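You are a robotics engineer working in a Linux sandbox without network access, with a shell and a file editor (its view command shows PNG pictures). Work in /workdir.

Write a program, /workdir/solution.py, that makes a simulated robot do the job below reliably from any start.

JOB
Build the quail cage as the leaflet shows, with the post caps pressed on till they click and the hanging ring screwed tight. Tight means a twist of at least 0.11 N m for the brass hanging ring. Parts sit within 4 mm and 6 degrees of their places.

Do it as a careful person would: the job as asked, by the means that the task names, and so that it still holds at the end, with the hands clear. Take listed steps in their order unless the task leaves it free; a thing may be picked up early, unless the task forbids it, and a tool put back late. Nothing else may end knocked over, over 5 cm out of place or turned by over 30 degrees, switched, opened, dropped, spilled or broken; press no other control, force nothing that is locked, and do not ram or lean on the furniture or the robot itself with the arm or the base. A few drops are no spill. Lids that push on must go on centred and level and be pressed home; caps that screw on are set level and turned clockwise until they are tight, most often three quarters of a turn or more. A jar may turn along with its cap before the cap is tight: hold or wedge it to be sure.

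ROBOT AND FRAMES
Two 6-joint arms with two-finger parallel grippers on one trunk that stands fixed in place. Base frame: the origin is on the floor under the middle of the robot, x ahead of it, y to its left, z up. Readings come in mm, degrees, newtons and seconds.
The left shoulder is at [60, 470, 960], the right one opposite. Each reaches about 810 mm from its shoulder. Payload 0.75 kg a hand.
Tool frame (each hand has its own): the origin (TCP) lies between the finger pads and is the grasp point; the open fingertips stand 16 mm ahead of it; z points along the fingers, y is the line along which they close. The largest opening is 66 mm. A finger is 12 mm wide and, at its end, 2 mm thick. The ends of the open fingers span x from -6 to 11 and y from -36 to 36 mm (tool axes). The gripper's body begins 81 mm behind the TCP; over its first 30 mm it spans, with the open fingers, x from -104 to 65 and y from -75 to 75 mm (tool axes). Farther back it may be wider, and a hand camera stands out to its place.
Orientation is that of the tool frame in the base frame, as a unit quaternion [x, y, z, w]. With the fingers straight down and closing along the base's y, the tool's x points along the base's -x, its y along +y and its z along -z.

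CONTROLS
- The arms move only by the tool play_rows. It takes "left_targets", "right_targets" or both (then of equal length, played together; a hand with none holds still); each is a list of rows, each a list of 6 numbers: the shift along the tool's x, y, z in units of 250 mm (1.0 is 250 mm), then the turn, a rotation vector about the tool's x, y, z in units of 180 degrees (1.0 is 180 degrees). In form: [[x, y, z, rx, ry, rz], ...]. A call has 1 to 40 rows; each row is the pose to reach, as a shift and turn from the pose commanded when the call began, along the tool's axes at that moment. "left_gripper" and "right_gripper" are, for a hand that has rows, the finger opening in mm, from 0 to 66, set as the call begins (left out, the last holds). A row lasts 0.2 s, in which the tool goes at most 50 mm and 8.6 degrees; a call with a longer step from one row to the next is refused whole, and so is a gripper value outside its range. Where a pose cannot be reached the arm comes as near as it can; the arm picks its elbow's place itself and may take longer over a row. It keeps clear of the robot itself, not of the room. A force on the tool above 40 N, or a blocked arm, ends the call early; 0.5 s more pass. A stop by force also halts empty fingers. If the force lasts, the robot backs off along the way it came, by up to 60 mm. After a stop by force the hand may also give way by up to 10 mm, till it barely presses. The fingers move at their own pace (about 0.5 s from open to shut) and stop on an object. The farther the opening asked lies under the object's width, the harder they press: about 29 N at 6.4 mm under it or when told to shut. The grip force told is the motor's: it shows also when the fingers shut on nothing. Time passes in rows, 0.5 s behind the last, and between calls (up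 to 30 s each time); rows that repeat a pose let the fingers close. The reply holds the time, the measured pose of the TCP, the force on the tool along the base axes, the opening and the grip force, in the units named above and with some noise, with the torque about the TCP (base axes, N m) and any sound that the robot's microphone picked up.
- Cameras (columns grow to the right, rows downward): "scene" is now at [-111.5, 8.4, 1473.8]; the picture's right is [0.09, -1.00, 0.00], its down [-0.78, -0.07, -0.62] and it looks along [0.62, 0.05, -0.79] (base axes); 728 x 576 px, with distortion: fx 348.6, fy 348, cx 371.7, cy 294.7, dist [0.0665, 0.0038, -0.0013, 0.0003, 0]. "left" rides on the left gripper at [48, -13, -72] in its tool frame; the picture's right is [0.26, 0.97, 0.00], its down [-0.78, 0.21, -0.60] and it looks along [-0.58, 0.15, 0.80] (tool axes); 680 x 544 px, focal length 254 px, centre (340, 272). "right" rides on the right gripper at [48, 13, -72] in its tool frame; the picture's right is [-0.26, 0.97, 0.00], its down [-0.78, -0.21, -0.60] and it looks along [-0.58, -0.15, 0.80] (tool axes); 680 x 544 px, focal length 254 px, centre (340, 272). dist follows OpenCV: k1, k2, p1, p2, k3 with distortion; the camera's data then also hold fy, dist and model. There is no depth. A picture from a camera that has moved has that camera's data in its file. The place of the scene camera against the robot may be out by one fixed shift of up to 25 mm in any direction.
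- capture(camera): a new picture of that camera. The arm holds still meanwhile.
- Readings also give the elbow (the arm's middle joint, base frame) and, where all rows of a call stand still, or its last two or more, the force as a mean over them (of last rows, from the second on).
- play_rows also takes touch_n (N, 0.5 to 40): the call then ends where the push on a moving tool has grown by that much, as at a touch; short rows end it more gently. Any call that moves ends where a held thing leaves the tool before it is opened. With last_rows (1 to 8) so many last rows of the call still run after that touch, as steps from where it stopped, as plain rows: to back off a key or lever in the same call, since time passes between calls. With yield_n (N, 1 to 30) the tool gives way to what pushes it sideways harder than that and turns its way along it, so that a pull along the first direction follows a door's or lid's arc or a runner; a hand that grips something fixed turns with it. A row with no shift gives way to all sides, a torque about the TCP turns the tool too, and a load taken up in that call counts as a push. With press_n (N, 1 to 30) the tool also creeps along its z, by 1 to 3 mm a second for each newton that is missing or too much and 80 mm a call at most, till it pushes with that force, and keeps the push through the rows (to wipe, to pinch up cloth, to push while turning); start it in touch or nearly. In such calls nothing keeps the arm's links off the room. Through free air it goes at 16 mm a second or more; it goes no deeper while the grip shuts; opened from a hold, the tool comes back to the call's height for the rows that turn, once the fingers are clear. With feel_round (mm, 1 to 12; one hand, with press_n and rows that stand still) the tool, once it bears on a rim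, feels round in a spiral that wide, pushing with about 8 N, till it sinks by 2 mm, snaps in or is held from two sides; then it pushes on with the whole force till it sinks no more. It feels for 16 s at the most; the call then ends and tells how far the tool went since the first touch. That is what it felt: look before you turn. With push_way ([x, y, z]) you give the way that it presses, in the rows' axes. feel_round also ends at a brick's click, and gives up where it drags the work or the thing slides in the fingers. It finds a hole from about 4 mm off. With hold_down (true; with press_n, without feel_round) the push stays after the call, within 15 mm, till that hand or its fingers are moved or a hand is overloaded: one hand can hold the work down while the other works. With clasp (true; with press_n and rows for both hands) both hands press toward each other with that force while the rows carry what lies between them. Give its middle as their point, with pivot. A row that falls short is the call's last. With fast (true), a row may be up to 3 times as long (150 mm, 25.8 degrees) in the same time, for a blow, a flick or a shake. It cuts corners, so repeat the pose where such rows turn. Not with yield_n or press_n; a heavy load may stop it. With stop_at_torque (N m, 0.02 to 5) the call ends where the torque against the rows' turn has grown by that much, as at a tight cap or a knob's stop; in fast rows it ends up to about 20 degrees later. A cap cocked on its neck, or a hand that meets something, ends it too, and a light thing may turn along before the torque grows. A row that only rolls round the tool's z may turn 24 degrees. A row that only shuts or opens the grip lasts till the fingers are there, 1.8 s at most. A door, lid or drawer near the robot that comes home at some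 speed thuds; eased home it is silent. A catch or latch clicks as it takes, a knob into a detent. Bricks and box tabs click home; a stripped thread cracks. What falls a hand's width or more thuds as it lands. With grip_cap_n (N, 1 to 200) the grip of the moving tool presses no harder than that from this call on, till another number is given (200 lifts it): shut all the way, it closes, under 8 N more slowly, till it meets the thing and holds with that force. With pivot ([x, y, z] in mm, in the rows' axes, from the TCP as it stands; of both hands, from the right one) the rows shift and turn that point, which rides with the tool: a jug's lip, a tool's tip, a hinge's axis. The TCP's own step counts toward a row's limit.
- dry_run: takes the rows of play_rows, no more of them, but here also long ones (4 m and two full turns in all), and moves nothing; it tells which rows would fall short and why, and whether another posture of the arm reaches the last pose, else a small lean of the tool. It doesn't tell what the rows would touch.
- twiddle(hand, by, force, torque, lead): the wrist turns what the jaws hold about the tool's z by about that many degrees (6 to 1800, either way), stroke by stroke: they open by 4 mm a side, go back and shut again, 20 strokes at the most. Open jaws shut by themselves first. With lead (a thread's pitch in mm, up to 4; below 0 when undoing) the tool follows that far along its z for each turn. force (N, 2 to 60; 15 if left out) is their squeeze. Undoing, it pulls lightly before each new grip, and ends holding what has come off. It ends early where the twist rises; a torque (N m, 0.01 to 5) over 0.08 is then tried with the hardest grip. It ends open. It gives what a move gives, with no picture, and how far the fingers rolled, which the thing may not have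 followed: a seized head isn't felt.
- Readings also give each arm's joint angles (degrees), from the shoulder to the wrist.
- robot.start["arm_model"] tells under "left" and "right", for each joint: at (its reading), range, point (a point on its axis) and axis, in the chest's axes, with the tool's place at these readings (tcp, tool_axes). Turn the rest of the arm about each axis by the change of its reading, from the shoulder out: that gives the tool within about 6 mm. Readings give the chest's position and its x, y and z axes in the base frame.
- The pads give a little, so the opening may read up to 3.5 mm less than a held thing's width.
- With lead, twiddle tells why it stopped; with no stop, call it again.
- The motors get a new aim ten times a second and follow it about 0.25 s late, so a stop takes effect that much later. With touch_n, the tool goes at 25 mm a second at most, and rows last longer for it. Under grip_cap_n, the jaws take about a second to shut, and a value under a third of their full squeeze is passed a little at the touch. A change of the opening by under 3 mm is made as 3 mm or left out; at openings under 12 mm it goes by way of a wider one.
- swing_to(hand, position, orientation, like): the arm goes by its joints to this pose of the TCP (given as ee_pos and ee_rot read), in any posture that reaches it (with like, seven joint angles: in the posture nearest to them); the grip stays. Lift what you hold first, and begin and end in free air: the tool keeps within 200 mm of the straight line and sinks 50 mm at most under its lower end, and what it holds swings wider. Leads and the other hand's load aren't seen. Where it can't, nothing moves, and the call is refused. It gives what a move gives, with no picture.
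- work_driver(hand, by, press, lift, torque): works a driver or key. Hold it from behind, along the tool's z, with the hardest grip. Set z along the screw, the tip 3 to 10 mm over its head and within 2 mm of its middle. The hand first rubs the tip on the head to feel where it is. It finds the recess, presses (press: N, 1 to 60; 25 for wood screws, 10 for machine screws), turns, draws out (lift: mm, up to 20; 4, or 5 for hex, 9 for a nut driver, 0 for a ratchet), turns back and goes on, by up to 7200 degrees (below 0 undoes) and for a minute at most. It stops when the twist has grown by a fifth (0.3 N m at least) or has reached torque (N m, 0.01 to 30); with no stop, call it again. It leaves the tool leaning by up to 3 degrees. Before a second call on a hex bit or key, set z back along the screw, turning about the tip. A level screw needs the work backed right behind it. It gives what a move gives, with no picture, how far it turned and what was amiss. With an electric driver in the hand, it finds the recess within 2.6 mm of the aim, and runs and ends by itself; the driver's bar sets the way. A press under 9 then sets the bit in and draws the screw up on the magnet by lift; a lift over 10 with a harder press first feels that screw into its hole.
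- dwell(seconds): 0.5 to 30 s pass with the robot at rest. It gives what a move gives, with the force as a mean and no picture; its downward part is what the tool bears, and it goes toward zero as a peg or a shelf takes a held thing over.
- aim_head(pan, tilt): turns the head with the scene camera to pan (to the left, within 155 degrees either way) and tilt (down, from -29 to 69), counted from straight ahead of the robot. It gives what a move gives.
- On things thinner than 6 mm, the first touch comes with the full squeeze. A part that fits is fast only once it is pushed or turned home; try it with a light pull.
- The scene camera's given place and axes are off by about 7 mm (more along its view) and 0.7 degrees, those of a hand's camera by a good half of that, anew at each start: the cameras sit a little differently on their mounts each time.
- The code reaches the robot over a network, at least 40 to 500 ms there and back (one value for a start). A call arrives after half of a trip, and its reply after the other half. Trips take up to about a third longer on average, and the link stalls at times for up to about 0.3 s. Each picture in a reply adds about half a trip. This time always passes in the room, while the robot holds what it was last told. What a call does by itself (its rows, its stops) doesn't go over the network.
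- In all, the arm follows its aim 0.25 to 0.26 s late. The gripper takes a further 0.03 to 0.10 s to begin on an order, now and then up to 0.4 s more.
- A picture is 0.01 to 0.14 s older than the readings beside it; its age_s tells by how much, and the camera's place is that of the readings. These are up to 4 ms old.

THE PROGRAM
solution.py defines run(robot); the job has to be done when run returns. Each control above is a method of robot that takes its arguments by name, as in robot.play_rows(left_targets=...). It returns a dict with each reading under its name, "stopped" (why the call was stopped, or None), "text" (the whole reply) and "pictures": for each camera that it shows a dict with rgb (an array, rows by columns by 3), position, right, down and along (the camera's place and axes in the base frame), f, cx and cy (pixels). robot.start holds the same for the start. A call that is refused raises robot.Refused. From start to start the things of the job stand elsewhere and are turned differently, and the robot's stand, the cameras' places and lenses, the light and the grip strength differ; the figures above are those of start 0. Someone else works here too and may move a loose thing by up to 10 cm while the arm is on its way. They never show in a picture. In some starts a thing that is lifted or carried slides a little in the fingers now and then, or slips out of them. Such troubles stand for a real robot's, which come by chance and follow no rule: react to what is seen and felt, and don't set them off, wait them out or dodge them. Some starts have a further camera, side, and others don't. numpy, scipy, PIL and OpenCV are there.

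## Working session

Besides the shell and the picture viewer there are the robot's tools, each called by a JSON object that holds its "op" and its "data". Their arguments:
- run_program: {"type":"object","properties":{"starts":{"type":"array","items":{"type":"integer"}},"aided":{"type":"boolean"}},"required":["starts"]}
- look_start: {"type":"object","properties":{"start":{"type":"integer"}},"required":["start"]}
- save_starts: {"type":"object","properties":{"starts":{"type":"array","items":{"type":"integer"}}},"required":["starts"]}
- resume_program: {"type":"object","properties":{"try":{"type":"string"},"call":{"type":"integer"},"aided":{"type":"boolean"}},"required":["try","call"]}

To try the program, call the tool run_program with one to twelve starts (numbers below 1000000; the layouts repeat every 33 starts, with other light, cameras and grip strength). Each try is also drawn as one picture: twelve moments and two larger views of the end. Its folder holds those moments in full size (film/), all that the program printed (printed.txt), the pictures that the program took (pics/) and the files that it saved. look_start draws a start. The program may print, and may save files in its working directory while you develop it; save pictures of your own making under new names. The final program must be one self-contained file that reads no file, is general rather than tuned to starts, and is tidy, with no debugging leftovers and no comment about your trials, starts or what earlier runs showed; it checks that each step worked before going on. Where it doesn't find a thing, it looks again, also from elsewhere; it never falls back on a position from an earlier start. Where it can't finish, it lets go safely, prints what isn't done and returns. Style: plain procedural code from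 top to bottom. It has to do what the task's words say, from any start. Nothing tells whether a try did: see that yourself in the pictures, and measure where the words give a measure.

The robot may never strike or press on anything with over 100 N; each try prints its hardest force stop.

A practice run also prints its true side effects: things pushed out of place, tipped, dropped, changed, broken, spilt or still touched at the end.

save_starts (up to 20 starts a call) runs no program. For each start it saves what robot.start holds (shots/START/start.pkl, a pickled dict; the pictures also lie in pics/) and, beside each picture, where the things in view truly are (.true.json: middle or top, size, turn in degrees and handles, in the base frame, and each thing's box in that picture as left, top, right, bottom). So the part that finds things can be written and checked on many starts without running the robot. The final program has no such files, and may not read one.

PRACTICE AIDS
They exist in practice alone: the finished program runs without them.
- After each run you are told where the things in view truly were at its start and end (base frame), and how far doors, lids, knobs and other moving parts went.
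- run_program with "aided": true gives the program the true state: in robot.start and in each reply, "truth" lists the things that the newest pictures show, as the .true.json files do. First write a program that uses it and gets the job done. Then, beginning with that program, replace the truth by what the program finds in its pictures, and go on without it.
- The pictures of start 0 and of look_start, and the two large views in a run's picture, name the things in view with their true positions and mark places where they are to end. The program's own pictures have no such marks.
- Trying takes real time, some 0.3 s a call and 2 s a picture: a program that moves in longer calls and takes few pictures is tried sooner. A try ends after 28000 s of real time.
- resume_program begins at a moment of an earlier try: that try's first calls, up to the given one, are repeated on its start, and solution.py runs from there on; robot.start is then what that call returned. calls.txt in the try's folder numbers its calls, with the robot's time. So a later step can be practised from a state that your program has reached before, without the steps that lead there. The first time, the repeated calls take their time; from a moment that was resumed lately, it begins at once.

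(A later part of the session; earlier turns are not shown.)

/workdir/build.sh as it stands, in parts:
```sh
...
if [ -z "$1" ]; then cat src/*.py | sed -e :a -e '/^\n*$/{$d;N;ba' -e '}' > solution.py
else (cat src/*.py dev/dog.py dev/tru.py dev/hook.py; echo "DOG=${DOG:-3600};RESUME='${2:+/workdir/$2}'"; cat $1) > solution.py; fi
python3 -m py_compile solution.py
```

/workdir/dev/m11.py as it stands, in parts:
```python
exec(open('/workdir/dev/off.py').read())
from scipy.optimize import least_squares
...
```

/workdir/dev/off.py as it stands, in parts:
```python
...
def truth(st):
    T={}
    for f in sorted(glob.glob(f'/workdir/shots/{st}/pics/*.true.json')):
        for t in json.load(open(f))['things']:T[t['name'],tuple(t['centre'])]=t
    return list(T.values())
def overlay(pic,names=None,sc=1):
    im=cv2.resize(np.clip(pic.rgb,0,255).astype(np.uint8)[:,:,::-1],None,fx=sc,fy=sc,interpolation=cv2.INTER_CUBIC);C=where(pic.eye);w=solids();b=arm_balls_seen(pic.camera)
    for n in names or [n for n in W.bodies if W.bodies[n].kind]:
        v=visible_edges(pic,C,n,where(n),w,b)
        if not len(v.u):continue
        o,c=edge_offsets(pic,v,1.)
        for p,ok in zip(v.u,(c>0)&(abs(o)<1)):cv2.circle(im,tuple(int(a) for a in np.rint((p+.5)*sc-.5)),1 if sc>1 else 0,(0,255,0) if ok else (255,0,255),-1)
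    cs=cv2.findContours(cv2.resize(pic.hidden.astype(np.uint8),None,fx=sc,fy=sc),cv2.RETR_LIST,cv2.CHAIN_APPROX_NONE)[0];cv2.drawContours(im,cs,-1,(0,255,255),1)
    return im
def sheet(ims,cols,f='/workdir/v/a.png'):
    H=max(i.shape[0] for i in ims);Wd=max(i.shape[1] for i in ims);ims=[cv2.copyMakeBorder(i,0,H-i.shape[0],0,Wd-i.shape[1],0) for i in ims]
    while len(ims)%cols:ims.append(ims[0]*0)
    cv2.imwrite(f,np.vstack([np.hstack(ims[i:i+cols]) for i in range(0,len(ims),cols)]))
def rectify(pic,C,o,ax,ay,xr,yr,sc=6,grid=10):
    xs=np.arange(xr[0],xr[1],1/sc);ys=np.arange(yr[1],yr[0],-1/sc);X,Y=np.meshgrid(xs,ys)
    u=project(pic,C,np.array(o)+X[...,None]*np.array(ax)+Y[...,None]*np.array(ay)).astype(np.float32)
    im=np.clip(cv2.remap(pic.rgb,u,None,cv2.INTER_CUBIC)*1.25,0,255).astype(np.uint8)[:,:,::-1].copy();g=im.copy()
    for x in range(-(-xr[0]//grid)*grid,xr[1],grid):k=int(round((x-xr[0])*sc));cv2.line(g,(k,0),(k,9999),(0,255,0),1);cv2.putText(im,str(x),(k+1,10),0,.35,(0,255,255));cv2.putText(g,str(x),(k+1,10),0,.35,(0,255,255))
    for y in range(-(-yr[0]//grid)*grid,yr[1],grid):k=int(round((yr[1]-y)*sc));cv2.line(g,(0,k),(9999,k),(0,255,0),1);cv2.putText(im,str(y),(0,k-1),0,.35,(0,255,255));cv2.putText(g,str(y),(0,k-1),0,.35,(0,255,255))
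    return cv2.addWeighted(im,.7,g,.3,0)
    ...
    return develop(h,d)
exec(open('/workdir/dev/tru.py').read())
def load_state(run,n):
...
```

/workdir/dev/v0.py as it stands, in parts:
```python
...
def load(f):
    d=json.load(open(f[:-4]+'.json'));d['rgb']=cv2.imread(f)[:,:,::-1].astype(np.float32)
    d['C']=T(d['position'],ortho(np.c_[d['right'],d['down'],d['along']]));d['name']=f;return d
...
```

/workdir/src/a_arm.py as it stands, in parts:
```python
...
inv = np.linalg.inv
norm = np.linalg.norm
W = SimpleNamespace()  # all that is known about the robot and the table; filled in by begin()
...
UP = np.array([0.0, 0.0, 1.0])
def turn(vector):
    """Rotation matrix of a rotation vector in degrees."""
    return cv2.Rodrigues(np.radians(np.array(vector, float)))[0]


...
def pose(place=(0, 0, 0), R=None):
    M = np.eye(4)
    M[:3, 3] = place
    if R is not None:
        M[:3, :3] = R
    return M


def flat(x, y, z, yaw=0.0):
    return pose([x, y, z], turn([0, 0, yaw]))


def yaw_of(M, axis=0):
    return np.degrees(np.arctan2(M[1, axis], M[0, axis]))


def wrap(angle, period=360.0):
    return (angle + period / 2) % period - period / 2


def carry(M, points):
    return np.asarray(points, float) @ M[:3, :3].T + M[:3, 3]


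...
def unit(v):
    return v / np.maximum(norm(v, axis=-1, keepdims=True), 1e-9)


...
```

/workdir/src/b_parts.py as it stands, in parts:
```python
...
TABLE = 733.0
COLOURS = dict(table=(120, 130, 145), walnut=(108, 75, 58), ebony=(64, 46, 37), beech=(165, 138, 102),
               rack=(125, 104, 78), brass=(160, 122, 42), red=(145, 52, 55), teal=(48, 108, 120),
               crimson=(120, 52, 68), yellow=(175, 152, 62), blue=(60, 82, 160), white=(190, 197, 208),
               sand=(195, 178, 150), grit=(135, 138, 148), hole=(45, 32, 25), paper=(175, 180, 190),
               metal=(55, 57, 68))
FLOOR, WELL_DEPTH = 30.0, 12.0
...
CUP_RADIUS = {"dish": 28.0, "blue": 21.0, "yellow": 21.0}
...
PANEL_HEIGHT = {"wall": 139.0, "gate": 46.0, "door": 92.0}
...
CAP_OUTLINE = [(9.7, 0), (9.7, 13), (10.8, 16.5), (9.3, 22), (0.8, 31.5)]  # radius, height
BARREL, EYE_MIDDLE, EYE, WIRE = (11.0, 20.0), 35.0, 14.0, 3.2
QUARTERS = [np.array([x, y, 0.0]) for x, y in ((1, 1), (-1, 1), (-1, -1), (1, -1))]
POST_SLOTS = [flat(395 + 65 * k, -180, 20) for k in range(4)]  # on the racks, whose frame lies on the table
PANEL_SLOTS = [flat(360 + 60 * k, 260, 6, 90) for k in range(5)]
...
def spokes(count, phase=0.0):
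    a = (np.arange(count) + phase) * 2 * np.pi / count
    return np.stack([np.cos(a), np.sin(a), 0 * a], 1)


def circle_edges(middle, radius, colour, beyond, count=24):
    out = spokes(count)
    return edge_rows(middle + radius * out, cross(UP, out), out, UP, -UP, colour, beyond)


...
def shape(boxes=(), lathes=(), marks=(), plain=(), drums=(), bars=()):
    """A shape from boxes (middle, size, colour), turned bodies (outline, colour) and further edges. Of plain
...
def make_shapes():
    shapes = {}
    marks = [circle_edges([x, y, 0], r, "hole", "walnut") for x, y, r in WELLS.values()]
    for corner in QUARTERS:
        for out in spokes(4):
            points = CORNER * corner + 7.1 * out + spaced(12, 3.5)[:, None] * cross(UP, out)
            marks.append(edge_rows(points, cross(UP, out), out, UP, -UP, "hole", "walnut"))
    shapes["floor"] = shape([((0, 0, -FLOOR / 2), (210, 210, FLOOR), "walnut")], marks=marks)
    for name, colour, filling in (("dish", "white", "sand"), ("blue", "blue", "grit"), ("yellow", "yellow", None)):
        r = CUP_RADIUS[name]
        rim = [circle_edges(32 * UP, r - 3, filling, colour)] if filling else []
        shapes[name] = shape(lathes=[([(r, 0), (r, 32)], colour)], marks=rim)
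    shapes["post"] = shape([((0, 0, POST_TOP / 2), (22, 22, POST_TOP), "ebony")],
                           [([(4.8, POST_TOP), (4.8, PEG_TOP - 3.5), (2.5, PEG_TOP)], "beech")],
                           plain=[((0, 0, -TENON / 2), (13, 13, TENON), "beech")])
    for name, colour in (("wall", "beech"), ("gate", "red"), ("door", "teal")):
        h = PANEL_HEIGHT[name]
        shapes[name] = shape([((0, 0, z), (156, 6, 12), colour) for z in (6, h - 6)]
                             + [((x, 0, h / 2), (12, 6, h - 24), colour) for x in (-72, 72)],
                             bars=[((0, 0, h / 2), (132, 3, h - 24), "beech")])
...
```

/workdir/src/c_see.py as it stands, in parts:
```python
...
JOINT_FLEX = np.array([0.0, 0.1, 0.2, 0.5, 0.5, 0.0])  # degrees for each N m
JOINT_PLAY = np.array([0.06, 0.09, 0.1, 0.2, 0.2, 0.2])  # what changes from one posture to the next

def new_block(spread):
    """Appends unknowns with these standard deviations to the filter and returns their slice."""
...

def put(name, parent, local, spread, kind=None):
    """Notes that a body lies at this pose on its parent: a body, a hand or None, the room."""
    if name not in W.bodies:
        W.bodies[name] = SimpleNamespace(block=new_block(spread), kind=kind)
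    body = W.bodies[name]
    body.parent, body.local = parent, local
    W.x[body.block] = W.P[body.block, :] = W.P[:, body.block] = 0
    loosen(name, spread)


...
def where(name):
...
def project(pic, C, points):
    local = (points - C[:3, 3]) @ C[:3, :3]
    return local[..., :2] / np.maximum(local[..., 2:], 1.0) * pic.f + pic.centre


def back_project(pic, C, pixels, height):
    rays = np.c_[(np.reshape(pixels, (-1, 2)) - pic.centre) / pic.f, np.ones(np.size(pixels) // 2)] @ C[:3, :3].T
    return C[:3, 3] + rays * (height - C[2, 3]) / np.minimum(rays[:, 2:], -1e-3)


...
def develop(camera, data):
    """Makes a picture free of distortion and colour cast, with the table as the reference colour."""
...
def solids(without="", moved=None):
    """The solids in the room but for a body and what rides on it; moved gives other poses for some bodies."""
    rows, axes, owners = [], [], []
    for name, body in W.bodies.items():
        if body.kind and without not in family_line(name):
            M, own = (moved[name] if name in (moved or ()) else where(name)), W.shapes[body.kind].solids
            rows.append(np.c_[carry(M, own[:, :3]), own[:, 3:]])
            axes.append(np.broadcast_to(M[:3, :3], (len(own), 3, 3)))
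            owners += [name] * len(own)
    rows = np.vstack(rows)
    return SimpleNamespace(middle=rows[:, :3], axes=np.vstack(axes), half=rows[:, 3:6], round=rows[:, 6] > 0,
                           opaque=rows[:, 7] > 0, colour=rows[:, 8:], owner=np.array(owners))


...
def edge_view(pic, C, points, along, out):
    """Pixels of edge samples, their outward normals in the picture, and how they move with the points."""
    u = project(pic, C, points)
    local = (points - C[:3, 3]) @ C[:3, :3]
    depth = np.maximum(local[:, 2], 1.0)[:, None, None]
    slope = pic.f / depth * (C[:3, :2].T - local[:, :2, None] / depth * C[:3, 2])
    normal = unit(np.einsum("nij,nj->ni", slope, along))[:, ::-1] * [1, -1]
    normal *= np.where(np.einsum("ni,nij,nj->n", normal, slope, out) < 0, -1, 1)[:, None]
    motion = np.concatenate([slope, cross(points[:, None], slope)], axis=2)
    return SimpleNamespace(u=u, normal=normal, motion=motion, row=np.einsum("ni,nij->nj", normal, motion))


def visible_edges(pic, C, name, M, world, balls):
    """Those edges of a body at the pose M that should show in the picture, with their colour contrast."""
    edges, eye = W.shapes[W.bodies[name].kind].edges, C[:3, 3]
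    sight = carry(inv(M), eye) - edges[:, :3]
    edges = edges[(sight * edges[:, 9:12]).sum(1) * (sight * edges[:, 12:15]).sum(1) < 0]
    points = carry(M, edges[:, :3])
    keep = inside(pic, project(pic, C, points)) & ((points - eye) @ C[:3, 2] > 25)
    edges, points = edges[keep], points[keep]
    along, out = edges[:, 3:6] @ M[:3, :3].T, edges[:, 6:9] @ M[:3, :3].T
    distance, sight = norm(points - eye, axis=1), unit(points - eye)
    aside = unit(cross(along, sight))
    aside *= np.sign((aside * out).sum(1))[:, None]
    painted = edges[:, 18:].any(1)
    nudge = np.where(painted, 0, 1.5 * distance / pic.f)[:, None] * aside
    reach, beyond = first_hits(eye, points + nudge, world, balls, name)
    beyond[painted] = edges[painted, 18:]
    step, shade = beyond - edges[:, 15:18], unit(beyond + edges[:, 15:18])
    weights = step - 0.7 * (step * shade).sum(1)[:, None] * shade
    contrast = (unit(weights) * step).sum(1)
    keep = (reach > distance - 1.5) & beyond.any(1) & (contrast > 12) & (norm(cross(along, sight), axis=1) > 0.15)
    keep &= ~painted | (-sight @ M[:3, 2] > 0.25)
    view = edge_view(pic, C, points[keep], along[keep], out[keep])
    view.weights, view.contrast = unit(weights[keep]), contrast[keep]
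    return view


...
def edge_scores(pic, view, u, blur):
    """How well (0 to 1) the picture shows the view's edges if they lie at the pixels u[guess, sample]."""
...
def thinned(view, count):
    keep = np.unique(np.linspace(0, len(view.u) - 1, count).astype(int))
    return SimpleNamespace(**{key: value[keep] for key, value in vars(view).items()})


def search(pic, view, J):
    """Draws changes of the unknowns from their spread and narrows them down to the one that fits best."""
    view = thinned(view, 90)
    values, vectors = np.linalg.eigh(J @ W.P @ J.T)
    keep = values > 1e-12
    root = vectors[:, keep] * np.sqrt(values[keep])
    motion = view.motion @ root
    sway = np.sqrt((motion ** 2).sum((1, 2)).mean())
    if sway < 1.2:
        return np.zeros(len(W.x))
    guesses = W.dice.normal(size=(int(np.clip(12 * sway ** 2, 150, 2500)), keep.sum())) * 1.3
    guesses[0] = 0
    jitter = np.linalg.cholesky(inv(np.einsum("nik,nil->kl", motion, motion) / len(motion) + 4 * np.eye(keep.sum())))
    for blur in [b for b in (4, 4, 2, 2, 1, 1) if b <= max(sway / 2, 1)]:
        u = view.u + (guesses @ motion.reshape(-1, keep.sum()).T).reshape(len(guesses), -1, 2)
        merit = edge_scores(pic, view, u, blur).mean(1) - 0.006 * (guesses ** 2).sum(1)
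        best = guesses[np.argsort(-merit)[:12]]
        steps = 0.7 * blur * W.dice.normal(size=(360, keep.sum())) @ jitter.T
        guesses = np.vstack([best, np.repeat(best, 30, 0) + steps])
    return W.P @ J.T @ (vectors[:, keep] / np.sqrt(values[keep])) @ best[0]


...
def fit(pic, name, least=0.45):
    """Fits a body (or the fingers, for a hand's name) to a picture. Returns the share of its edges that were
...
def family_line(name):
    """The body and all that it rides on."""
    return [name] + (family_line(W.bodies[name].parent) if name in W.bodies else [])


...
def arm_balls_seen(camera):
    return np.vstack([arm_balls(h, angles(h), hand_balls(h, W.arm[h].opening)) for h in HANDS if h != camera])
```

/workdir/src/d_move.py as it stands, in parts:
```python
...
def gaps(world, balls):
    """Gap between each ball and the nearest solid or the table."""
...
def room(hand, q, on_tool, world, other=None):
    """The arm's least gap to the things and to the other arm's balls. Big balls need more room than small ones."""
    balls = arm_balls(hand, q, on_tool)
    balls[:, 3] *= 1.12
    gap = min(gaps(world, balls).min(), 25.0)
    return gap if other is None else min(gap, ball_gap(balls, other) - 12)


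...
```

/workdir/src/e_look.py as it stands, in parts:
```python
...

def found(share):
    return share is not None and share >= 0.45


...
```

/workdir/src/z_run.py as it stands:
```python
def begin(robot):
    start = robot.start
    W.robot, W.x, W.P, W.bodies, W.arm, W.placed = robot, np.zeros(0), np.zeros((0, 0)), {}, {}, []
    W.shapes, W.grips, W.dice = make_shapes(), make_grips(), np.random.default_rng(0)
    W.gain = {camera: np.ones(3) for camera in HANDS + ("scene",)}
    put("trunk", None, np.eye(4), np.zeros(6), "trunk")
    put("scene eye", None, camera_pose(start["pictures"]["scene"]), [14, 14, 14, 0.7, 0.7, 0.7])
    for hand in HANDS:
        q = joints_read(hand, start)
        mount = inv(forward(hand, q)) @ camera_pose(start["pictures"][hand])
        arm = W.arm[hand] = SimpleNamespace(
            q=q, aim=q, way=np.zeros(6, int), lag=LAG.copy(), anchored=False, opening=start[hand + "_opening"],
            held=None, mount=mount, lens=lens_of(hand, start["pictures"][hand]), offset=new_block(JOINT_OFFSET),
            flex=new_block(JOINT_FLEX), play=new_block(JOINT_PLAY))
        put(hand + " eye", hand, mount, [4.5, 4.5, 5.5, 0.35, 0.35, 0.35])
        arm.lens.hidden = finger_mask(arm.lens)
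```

View /workdir/v/a.png

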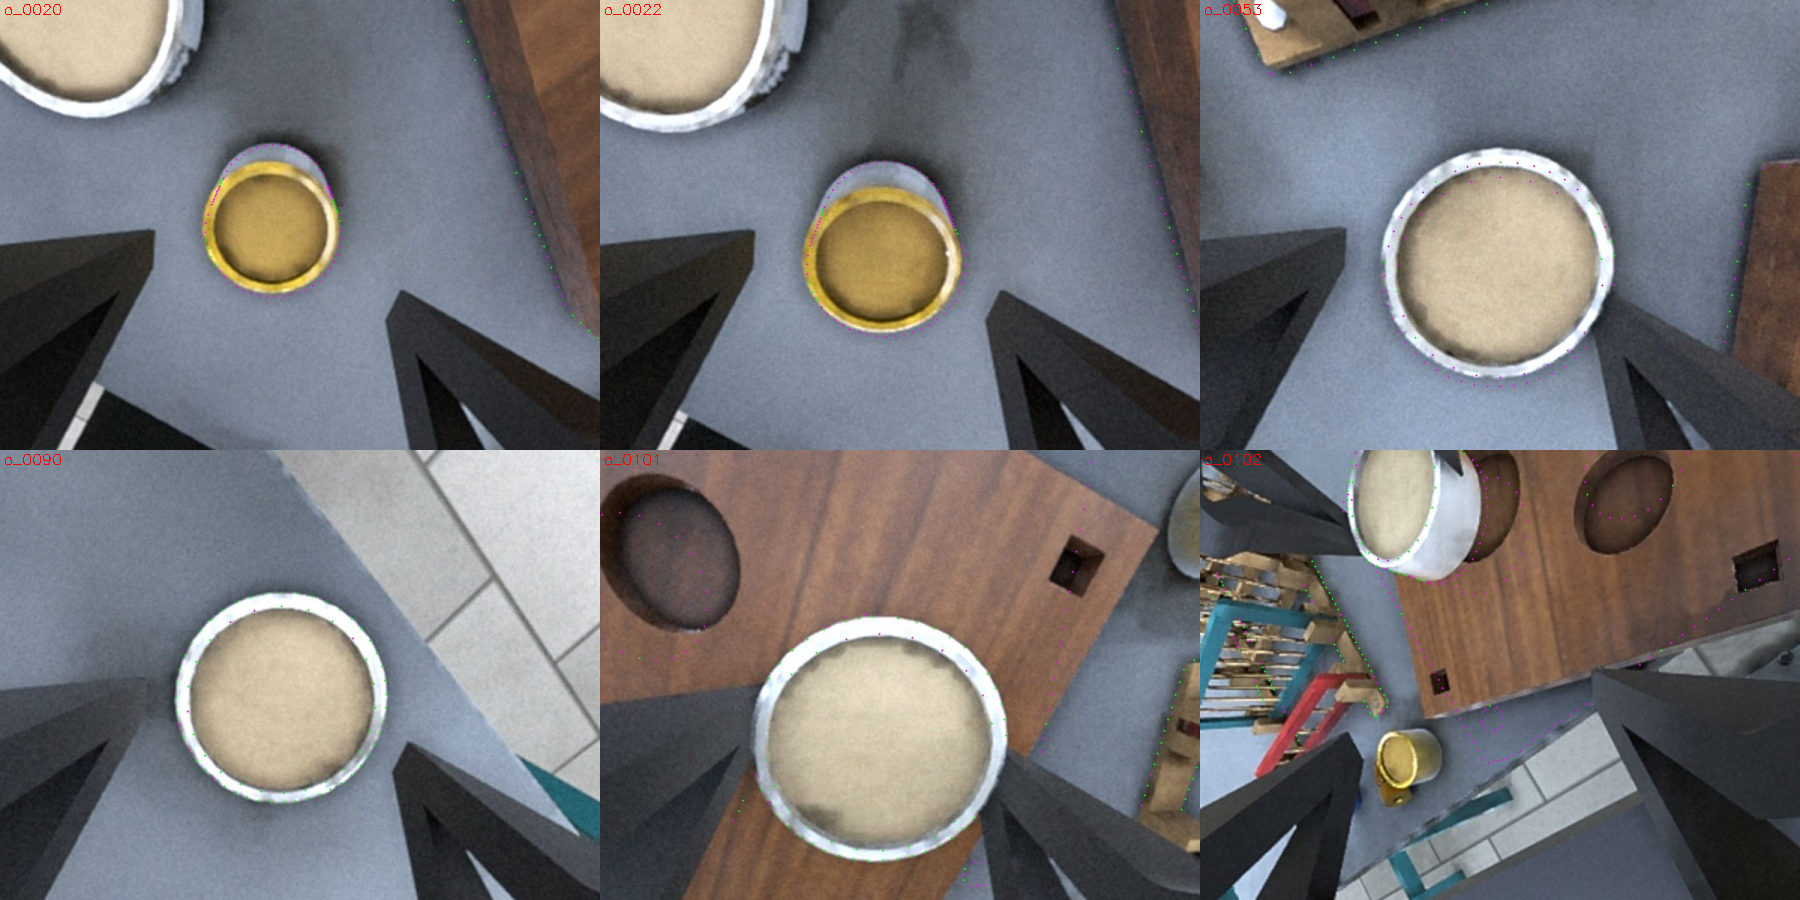

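```bash
cd /workdir; python3 - <<'E'
import re
def sub(f,a,b,n=1):
    s=open(f).read();assert a in s,(f,a);open(f,'w').write(s.replace(a,b) if n==0 else s.replace(a,b,n))
f='src/b_parts.py'
sub(f,'''sand=(195, 178, 150), grit=(135, 138, 148), hole''','''sand=(185, 165, 135), grit=(135, 138, 148), seed=(140, 108, 45),
               hole''')
sub(f,'''hole=(45, 32, 25), paper=(175, 180, 190),
               metal''','''hole=(45, 32, 25), paper=(175, 180, 190), metal''')
sub(f,'BARREL, EYE_MIDDLE, EYE, WIRE = (11.0, 20.0), 35.0, 14.0, 3.2','BARREL, EYE_MIDDLE, EYE, WIRE = (11.8, 14.5), 31.3, 14.0, 2.6')
sub(f,'''("yellow", "yellow", None)):
        r = CUP_RADIUS[name]
        rim = [circle_edges(32 * UP, r - 3, filling, colour)] if filling else []
        shapes[name] = shape(lathes=[([(r, 0), (r, 32)], colour)], marks=rim)''','''("yellow", "yellow", "seed")):
        r = CUP_RADIUS[name]
        rim = [circle_edges(32 * UP, r - 0.4, colour, None, 48), circle_edges(32 * UP, r - 3, filling, colour, 36)]
        shapes[name] = shape(lathes=[([(r, 0), (r, 31)], colour)], marks=rim)''')
f='src/c_see.py'
sub(f,'JOINT_PLAY = np.array([0.06, 0.09, 0.1, 0.2, 0.2, 0.2])','JOINT_PLAY = np.array([0.09, 0.13, 0.15, 0.3, 0.3, 0.3])')
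sub(f,'''def put(name, parent, local, spread, kind=None):
    """Notes that a body lies at this pose on its parent: a body, a hand or None, the room."""
    if name not in W.bodies:
        W.bodies[name] = SimpleNamespace(block=new_block(spread), kind=kind)
    body = W.bodies[name]
    body.parent, body.local = parent, local
''','''def kind(name):
    return name.split()[0]


def known(name):
    return name in W.bodies and W.bodies[name].present


def put(name, parent, local, spread):
    """Notes that a body lies at this pose on its parent: a body, a hand or None, the room."""
    if name not in W.bodies:
        W.bodies[name] = SimpleNamespace(block=new_block(spread))
    body = W.bodies[name]
    body.parent, body.local, body.present = parent, local, kind(name) in W.shapes
''')
sub(f,'if body.kind and without not in family_line(name):','if body.present and without not in family_line(name):')
sub(f,'W.shapes[body.kind].solids','W.shapes[kind(name)].solids')
sub(f,'W.shapes[W.bodies[name].kind].edges','W.shapes[kind(name)].edges')
sub(f,'return SimpleNamespace(u=u, normal=normal, motion=motion, row=np.einsum("ni,nij->nj", normal, motion))','''return SimpleNamespace(points=points, u=u, normal=normal, motion=motion,
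                           row=np.einsum("ni,nij->nj", normal, motion))''')
sub(f,'''    for blur in [b for b in (4, 4, 2, 2, 1, 1) if b <= max(sway / 2, 1)]:''','''    for blur in [b for b in (4, 4, 2, 2, 1, 1) if b <= max(min(sway / 2, norm(view.u.std(0)) / 5), 1)]:''')
sub(f,'guesses = np.vstack([best, np.repeat(best, 30, 0) + steps])','guesses = np.vstack([guesses[:1], best, np.repeat(best, 30, 0) + steps])')
sub(f,'''def search(pic, view, J):''','''def joint_view(pic, C, names):
    """The visible edges of several bodies, as one view."""
    world, balls = solids(), arm_balls_seen(pic.camera)
    views = [vars(visible_edges(pic, C, name, where(name), world, balls)) for name in names]
    return SimpleNamespace(**{key: np.concatenate([view[key] for view in views]) for key in views[0]})


def search(pic, view, J, least_sway=1.2):''')
sub(f,'    view = thinned(view, 90)\n','    view = thinned(view, 120)\n')
sub(f,'if sway < 1.2:','if sway < least_sway:')
for f in('src/d_move.py','src/g_handle.py','src/h_job.py'):
    s=open(f).read();s=re.sub(r'W\.bodies\[([\w.]+)\]\.kind',r'kind(\1)',s);open(f,'w').write(s)
sub('src/z_run.py',', np.zeros(6), "trunk")',', np.zeros(6))')
s=open('dev/tru.py').read()
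s=re.sub(r",('racks'|'leaflet'|'post'|n\.split\(\)\[0\]|'floor'|'roof'|m)\)\n",")\n",s);open('dev/tru.py','w').write(s)
for f in('dev/off.py','dev/hook.py'):
    s=open(f).read();s=s.replace('if W.bodies[n].kind]','if known(n)]');open(f,'w').write(s)
E
cat dev/tru.py | head -12
cat > src/f_find.py <<'E'
# ---------------------------------------------------------------- finding things

TABLE_TOP = np.array([[240.0, -560.0], [760.0, 560.0]])  # corners of the part that is searched, in the racks' frame
LYING = {"cap": pose([-15, 0, 9.7], turn([0, 86.2, 0])), "ring": pose([-22, 0, 15.5], turn([0, 105.5, 0])) @ flat(0, 0, 0, 90),
         "post": pose([-75, 0, 11], turn([0, 90, 0])),
         **{name: pose([0, h / 2, 3], turn([90, 0, 0])) for name, h in PANEL_HEIGHT.items()}}
STANDING = {"floor": 360, "roof": 90, "ring": 180, "cap": 0, "dish": 0, "blue": 0, "yellow": 0}  # looks alike after
TINTS = dict(floor="walnut", roof="crimson", dish="sand", blue="blue", yellow="yellow", cap="brass", ring="brass",
             post="ebony", wall="beech", gate="red", door="teal")
CUBE = np.array([corner + z * UP for corner in QUARTERS for z in (-1, 1)])
DRUM = np.vstack([spokes(12) + z * UP for z in (-1, 1)])


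def missing(names):
    return [name for name in names if not known(name)]


def breadth(name):
    """The greatest extent of a part."""
    return np.ptp(W.shapes[kind(name)].edges[:, :3], axis=0).max()


def covered(pic, C):
    """Mask of the pixels that known things, the fingers or the other arm cover."""
    mask, world = pic.hidden.astype(np.uint8), solids()
    hulls = [middle + ((DRUM if round_ else CUBE) * (half + 2.5)) @ axes.T
             for middle, axes, half, round_ in zip(world.middle, world.axes, world.half, world.round)]
    hulls += [ball[:3] + ball[3] * spokes(8) @ C[:3, :3].T for ball in arm_balls_seen(pic.camera)]
    for hull in hulls:
        if ((hull - C[:3, 3]) @ C[:3, 2]).max() > 10:
            cv2.fillConvexPoly(mask, cv2.convexHull(np.clip(project(pic, C, hull), -9000, 9000).astype(np.int32)), 1)
    return cv2.dilate(mask, np.ones((3, 3), np.uint8)) > 0


def blobs(pic, name):
    """Places on the table where the picture shows the part's colour and no known thing explains it."""
    C, grey = where(pic.eye), np.diff(np.log(np.add(COLOURS["table"], 8)))
    tint = np.diff(np.log(np.maximum(cv2.GaussianBlur(pic.rgb, (0, 0), 0.8), 0) + 8), axis=2) - grey
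    wanted = np.diff(np.log(np.add(COLOURS[TINTS[kind(name)]], 8))) - grey
    along = tint @ unit(wanted)
    mask = (along > 0.45 * norm(wanted)) & (along > 0.88 * norm(tint, axis=2)) & (pic.rgb.max(2) > 35)
    rows, columns = np.nonzero(mask & ~covered(pic, C))
    points = carry(inv(where("racks")), back_project(pic, C, np.c_[columns, rows], TABLE + 15))[:, :2]
    on_table, mask = ((points > TABLE_TOP[0] - 15) & (points < TABLE_TOP[1])).all(1), np.zeros(mask.shape, np.uint8)
    mask[rows[on_table], columns[on_table]] = 1
    _, _, stats, middles = cv2.connectedComponentsWithStats(cv2.morphologyEx(mask, cv2.MORPH_CLOSE, np.ones((3, 3))))
    spots = back_project(pic, C, middles[1:], TABLE + 15)
    sides = np.sqrt(stats[1:, 4]) * ((spots - C[:3, 3]) @ C[:3, 2]) / pic.f
    return [spots[k] for k in np.argsort(-sides)[:6] if sides[k] > 0.17 * breadth(name) and stats[k + 1, 4] > 6]


def shifts_within(reach_x, reach_y, step):
    return np.array([(x, y, 0) for x in np.arange(-reach_x, reach_x + step, step)
                     for y in np.arange(-reach_y, reach_y + step, step)])


def best_shift(pic, C, view, shifts, blur, count):
    """The best score of a view's edges over these shifts in the room, and that shift."""
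    view = thinned(view, count)
    scores = edge_scores(pic, view, project(pic, C, view.points + shifts[:, None]), blur).mean(1)
    return scores.max(), shifts[scores.argmax()]


def scan(pic, name, spot):
    """Tries the part in each way that it can lie near a spot. Returns the best score and pose."""
    C, size, balls = where(pic.eye), breadth(name), arm_balls_seen(pic.camera)
    scale = (spot - C[:3, 3]) @ C[:3, 2] / pic.f
    if size / scale < 19:
        return 0, None
    blur = 1 if size / scale < 45 else 2 if size / scale < 130 else 4
    step, best = max(1.6 * blur * scale, size / 40), (0, None)
    rests = [(LYING[kind(name)], 360)] if kind(name) in LYING else []
    rests += [(pose(FLOOR * (name == "floor") * UP), STANDING[kind(name)])] if kind(name) in STANDING else []
    shifts = shifts_within(0.2 * size + 8, 0.2 * size + 8, step)
    for rest, period in rests:
        for yaw in np.arange(0, period + 1e-3, np.degrees(2 * step / size)):
            put(name, None, flat(*spot[:2], TABLE, yaw) @ rest, np.zeros(6))
            view = visible_edges(pic, C, name, where(name), solids(), balls)
            if len(view.u) >= 16:
                score, shift = best_shift(pic, C, view, shifts, blur, 80)
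                best = max(best, (score, pose(shift) @ where(name)), key=lambda guess: guess[0])
    W.bodies[name].present = False
    return best


def discover(pic, names):
    """Looks for the missing ones of these parts in a picture. Returns the coloured spots that remain unexplained."""
    spots, guesses = [], []
    for name in {kind(name): name for name in missing(names)}.values():
        for spot in blobs(pic, name):
            spots.append(spot)
            guesses.append((*scan(pic, name, spot), kind(name)))
    for score, M, sort in sorted(guesses, key=lambda guess: -guess[0]):
        wanted = [name for name in missing(names) if kind(name) == sort]
        if score > 0.4 and wanted and gaps(solids(), middle_ball(wanted[0], M))[0] > 0:
            far = 40 if pic.camera == "scene" else 5
            put(wanted[0], None, M, [far, far, 0.2, 0.1, 0.1, 5])
            W.bodies[wanted[0]].present = found(fit(pic, wanted[0], 0.55), 0.55)
    return spots


def middle_ball(name, M):
    points = W.shapes[kind(name)].edges[:, :3]
    return np.array([[*carry(M, (points.min(0) + points.max(0)) / 2), 2]])


def find_racks(pic):
    """Finds the racks, with the posts and panels on them, in a picture of the scene camera."""
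    put("racks", None, flat(25, 40, TABLE), np.zeros(6))
    put("leaflet", "racks", pose([700, -32, 0], turn([0, 17, 0])), np.zeros(6))
    for name, slot in zip(POSTS + PANELS, POST_SLOTS + PANEL_SLOTS):
        put(name, "racks", slot, [0.4, 0.4, 0.1, 0.8, 0.8, 1.2] if name in POSTS else [0.6, 1.2, 0.1, 0.1, 1, 0.4])
    C, names = where(pic.eye), ["racks"] + POSTS + PANELS
    for shifts, blur in ((shifts_within(120, 220, 7), 2), (shifts_within(14, 14, 2), 1)):
        score, shift = best_shift(pic, C, joint_view(pic, C, names), shifts, blur, 300)
        put("racks", None, pose(shift) @ where("racks"), [40, 40, 0.1, 0, 0, 0.1])
    return score > 0.25 and found(fit(pic, "racks", 0.4), 0.4)


E
python3 - <<'E'
def sub(f,a,b,n=1):
    s=open(f).read();assert a in s,(f,a);open(f,'w').write(s.replace(a,b) if n==0 else s.replace(a,b,n))
sub('/workdir/src/e_look.py','''def found(share):
    return share is not None and share >= 0.45''','''def found(share, least=0.45):
    return share is not None and share >= least''')
sub('/workdir/src/b_parts.py','''POST_SLOTS =''','''POSTS, CAPS = [f"post {k}" for k in range(4)], [f"cap {k}" for k in range(4)]
PANELS = ["gate", "door", "wall 0", "wall 1", "wall 2"]
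POST_SLOTS =''')
E
cat > dev/f1.py <<'E'
exec(open('/workdir/dev/off.py').read())
_scan=scan
def scan(p,n,s):
    r=_scan(p,n,s);LOG.append(f'{n}:{r[0]:.2f}');return r
ims=[]
for st in map(int,sys.argv[1:]):
    LOG=[];t0=time.time();S=pickle.load(open(f'/workdir/shots/{st}/start.pkl','rb'));begin(SimpleNamespace(start=S));T=truth(st)
    p=develop('scene',S['pictures']['scene']);ok=find_racks(p);p=develop('scene',S['pictures']['scene'])
    sh=[fit(p,n) for n in POSTS+PANELS];discover(p,['roof']);discover(p,['floor'])
    g=[t for t in T if 'gate' in t['name']][0]['centre'];e=where('racks')[:2,3]-[g[0]-360,g[1]-260];o=''
    for n in('floor','roof'):
        t=[t for t in T if n in t['name']][0]
        o+=f" {n} "+(f"{(where(n)[:2,3]-t['centre'][:2]-e).round()} {wrap(yaw_of(where(n))-t['yaw'],360 if n=='floor' else 90):.1f}" if known(n) else 'MISSING')
    print(st,ok,e.round(),o,LOG,len(blobs(p,'cap')),'%.1fs'%(time.time()-t0),flush=True)
E
python3 dev/f1.py $(seq 0 32)
```

```text
def load_truth(T,s=1.):
    g=[t for t in T if 'gate' in t['name']][0]['centre']
    put('racks',None,flat(g[0]-360,g[1]-260,TABLE),[s,s,0.1,0,0,.05])
    put('leaflet','racks',pose([700,-32,0],turn([0,17,0])),np.zeros(6))
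    for k in range(4):put(f'post {k}','racks',POST_SLOTS[k],[.3,.3,.1,.7,.7,1])
    for k,n in enumerate(['gate','door','wall 0','wall 1','wall 2']):put(n,'racks',PANEL_SLOTS[k],[.5,1,.1,.1,.7,.3])
    for t in T:
        n=t['name'];x,y,z=t['centre']
        if 'floor' in n:put('floor',None,flat(x,y,TABLE+30,t['yaw']),[s,s,.1,0,0,s])
        elif 'roof' in n:put('roof',None,flat(x,y,TABLE,t['yaw']),[s,s,.1,0,0,s])
        elif 'cup' in n or 'dish' in n:m='dish' if 'dish' in n else n.split()[0];put(m,None,flat(x,y,TABLE),[s,s,0,0,0,0])
0 True [ 4. -3.]  floor [-0.  2.] -0.1 roof [-1.  3.] 0.3 ['roof:0.84', 'floor:0.87'] 5 0.9s
1 True [-13.   6.]  floor [1. 1.] 0.7 roof [ 4. -1.] 0.4 ['roof:0.74', 'floor:0.80'] 6 0.7s
2 True [4. 7.]  floor [-0. -0.] -0.5 roof [ 1. -3.] 0.2 ['roof:0.72', 'floor:0.83'] 6 0.7s
3 True [-9. -7.]  floor [1. 0.] -0.2 roof [ 3. -2.] -0.2 ['roof:0.69', 'floor:0.84'] 6 0.7s
4 True [ -1. -10.]  floor [0. 1.] 0.4 roof [ 3. -3.] 0.5 ['roof:0.69', 'floor:0.91'] 6 0.8s
5 True [3. 4.]  floor [0. 0.] 0.1 roof [ 1. -3.] 0.2 ['roof:0.72', 'floor:0.93'] 6 0.7s
6 True [-22.   1.]  floor [ 1. -0.] 0.7 roof [ 4. -4.] 0.3 ['roof:0.85', 'floor:0.79'] 6 0.7s
7 True [  6. -11.]  floor [ 1. -0.] 0.2 roof [ 4. -2.] 0.5 ['roof:0.75', 'floor:0.83'] 5 0.6s
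8 True [ 16. -12.]  floor [ 2. -1.] 0.1 roof [ 3. -6.] 0.1 ['roof:0.73', 'floor:0.81'] 6 0.6s
9 True [-4.  5.]  floor [2. 0.] -0.2 roof [ 6. -2.] 0.4 ['roof:0.71', 'floor:0.89'] 6 0.7s
10 True [-6. -3.]  floor [ 2. -1.] 0.0 roof MISSING ['floor:0.80', 'floor:0.34'] 6 0.8s
11 True [-25. -10.]  floor [ 2. -0.] 0.3 roof [ 4. -5.] 0.2 ['roof:0.65', 'floor:0.84'] 5 0.7s
12 True [-0. -7.]  floor [2. 0.] 0.4 roof [ 5. -3.] -0.3 ['roof:0.81', 'floor:0.84'] 6 0.7s
13 True [-17.  14.]  floor [ 1. -0.] 0.3 roof [ 2. -2.] 0.2 ['roof:0.79', 'floor:0.86'] 6 0.7s
14 True [-15.   2.]  floor [-2. -0.] 0.3 roof [-2. -2.] 0.2 ['roof:0.81', 'floor:0.85'] 6 0.7s
15 True [-0.  9.]  floor [-1. -1.] -0.5 roof [-4. -3.] -0.8 ['roof:0.85', 'floor:0.86'] 5 0.7s
16 True [-11. -13.]  floor [-0. -0.] -0.3 roof [-1. -3.] -0.6 ['roof:0.73', 'floor:0.84'] 6 0.7s
17 True [-13.  -3.]  floor [ 2. -1.] 0.2 roof [ 3. -7.] 0.7 ['roof:0.70', 'floor:0.87'] 6 0.7s
18 True [-8. -7.]  floor [-0.  0.] -0.4 roof [ 0. -1.] 0.3 ['roof:0.82', 'floor:0.92'] 6 0.8s
19 True [5. 8.]  floor [0. 0.] 0.3 roof [ 0. -1.] -0.3 ['roof:0.78', 'floor:0.91'] 6 0.8s
20 True [  0. -24.]  floor [ 5. -1.] -0.5 roof [ 6. -6.] 0.1 ['roof:0.56', 'floor:0.82'] 6 0.7s
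21 True [-18.  -3.]  floor [1. 3.] 0.4 roof [2. 5.] 0.6 ['roof:0.84', 'floor:0.83'] 6 0.8s
22 True [9. 7.]  floor [2. 0.] 0.5 roof [ 4. -3.] 0.3 ['roof:0.76', 'floor:0.86'] 5 0.7s
23 True [ 3. 12.]  floor [-0. -1.] -0.7 roof [-1. -2.] -0.6 ['roof:0.81', 'floor:0.87'] 6 0.7s
24 True [11. -6.]  floor [ 3. -1.] -1.0 roof [ 2. -7.] 0.2 ['roof:0.69', 'floor:0.82'] 5 0.6s
25 True [5. 0.]  floor [1. 0.] 0.5 roof [ 3. -2.] 0.4 ['roof:0.83', 'floor:0.92'] 4 0.8s
26 True [-3. 19.]  floor [ 3. -2.] 0.0 roof [ 5. -6.] -0.2 ['roof:0.83', 'floor:0.86'] 6 0.7s
27 True [ 17. -15.]  floor [ 3. -1.] -0.1 roof [ 5. -5.] -0.5 ['roof:0.78', 'floor:0.84'] 6 0.7s
28 True [13. 10.]  floor [-1.  2.] -0.3 roof [-1.  3.] -0.4 ['roof:0.74', 'floor:0.85'] 6 0.7s
29 True [ 3. 13.]  floor [ 0. -0.] -0.3 roof [-1. -2.] -0.5 ['roof:0.78', 'floor:0.83'] 4 0.6s
30 True [-10.  -0.]  floor [ 1. -1.] 0.3 roof [ 3. -5.] -0.1 ['roof:0.83', 'floor:0.90'] 6 0.8s
31 True [-0.  1.]  floor [-4.  6.] 0.6 roof [-4. 15.] -0.1 ['roof:0.78', 'floor:0.82'] 6 0.6s
32 True [ -7. -11.]  floor [ 2. -1.] -0.2 roof [ 4. -5.] 0.5 ['roof:0.84', 'floor:0.86'] 6 0.7s
```

```bash
cd /workdir; cat > dev/f2.py <<'E'
exec(open('/workdir/dev/off.py').read())
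ims=[]
for st in map(int,sys.argv[1:]):
    S=pickle.load(open(f'/workdir/shots/{st}/start.pkl','rb'));begin(SimpleNamespace(start=S))
    p=develop('scene',S['pictures']['scene']);ok=find_racks(p);p=develop('scene',S['pictures']['scene'])
    discover(p,['roof']);discover(p,['floor']);R=where('racks');sc=.4
    im=rectify(p,where(p.eye),R[:3,3],(0,-1,0),(1,0,0),(-750,750),(150,900),sc,100)
    for s in blobs(p,'cap'):
        l=carry(inv(R),s);cv2.circle(im,(int((750-l[1])*sc),int((900-l[0])*sc)),12,(0,0,255),1)
    cv2.putText(im,f'{st} {R[:2,3].round()}',(30,40),0,.6,(0,0,255),2);ims.append(im)
sheet(ims,3)
E
python3 dev/f2.py 0 1 2 3 6 7 10 19 20 24 27 31
```

```text
(no output)
```

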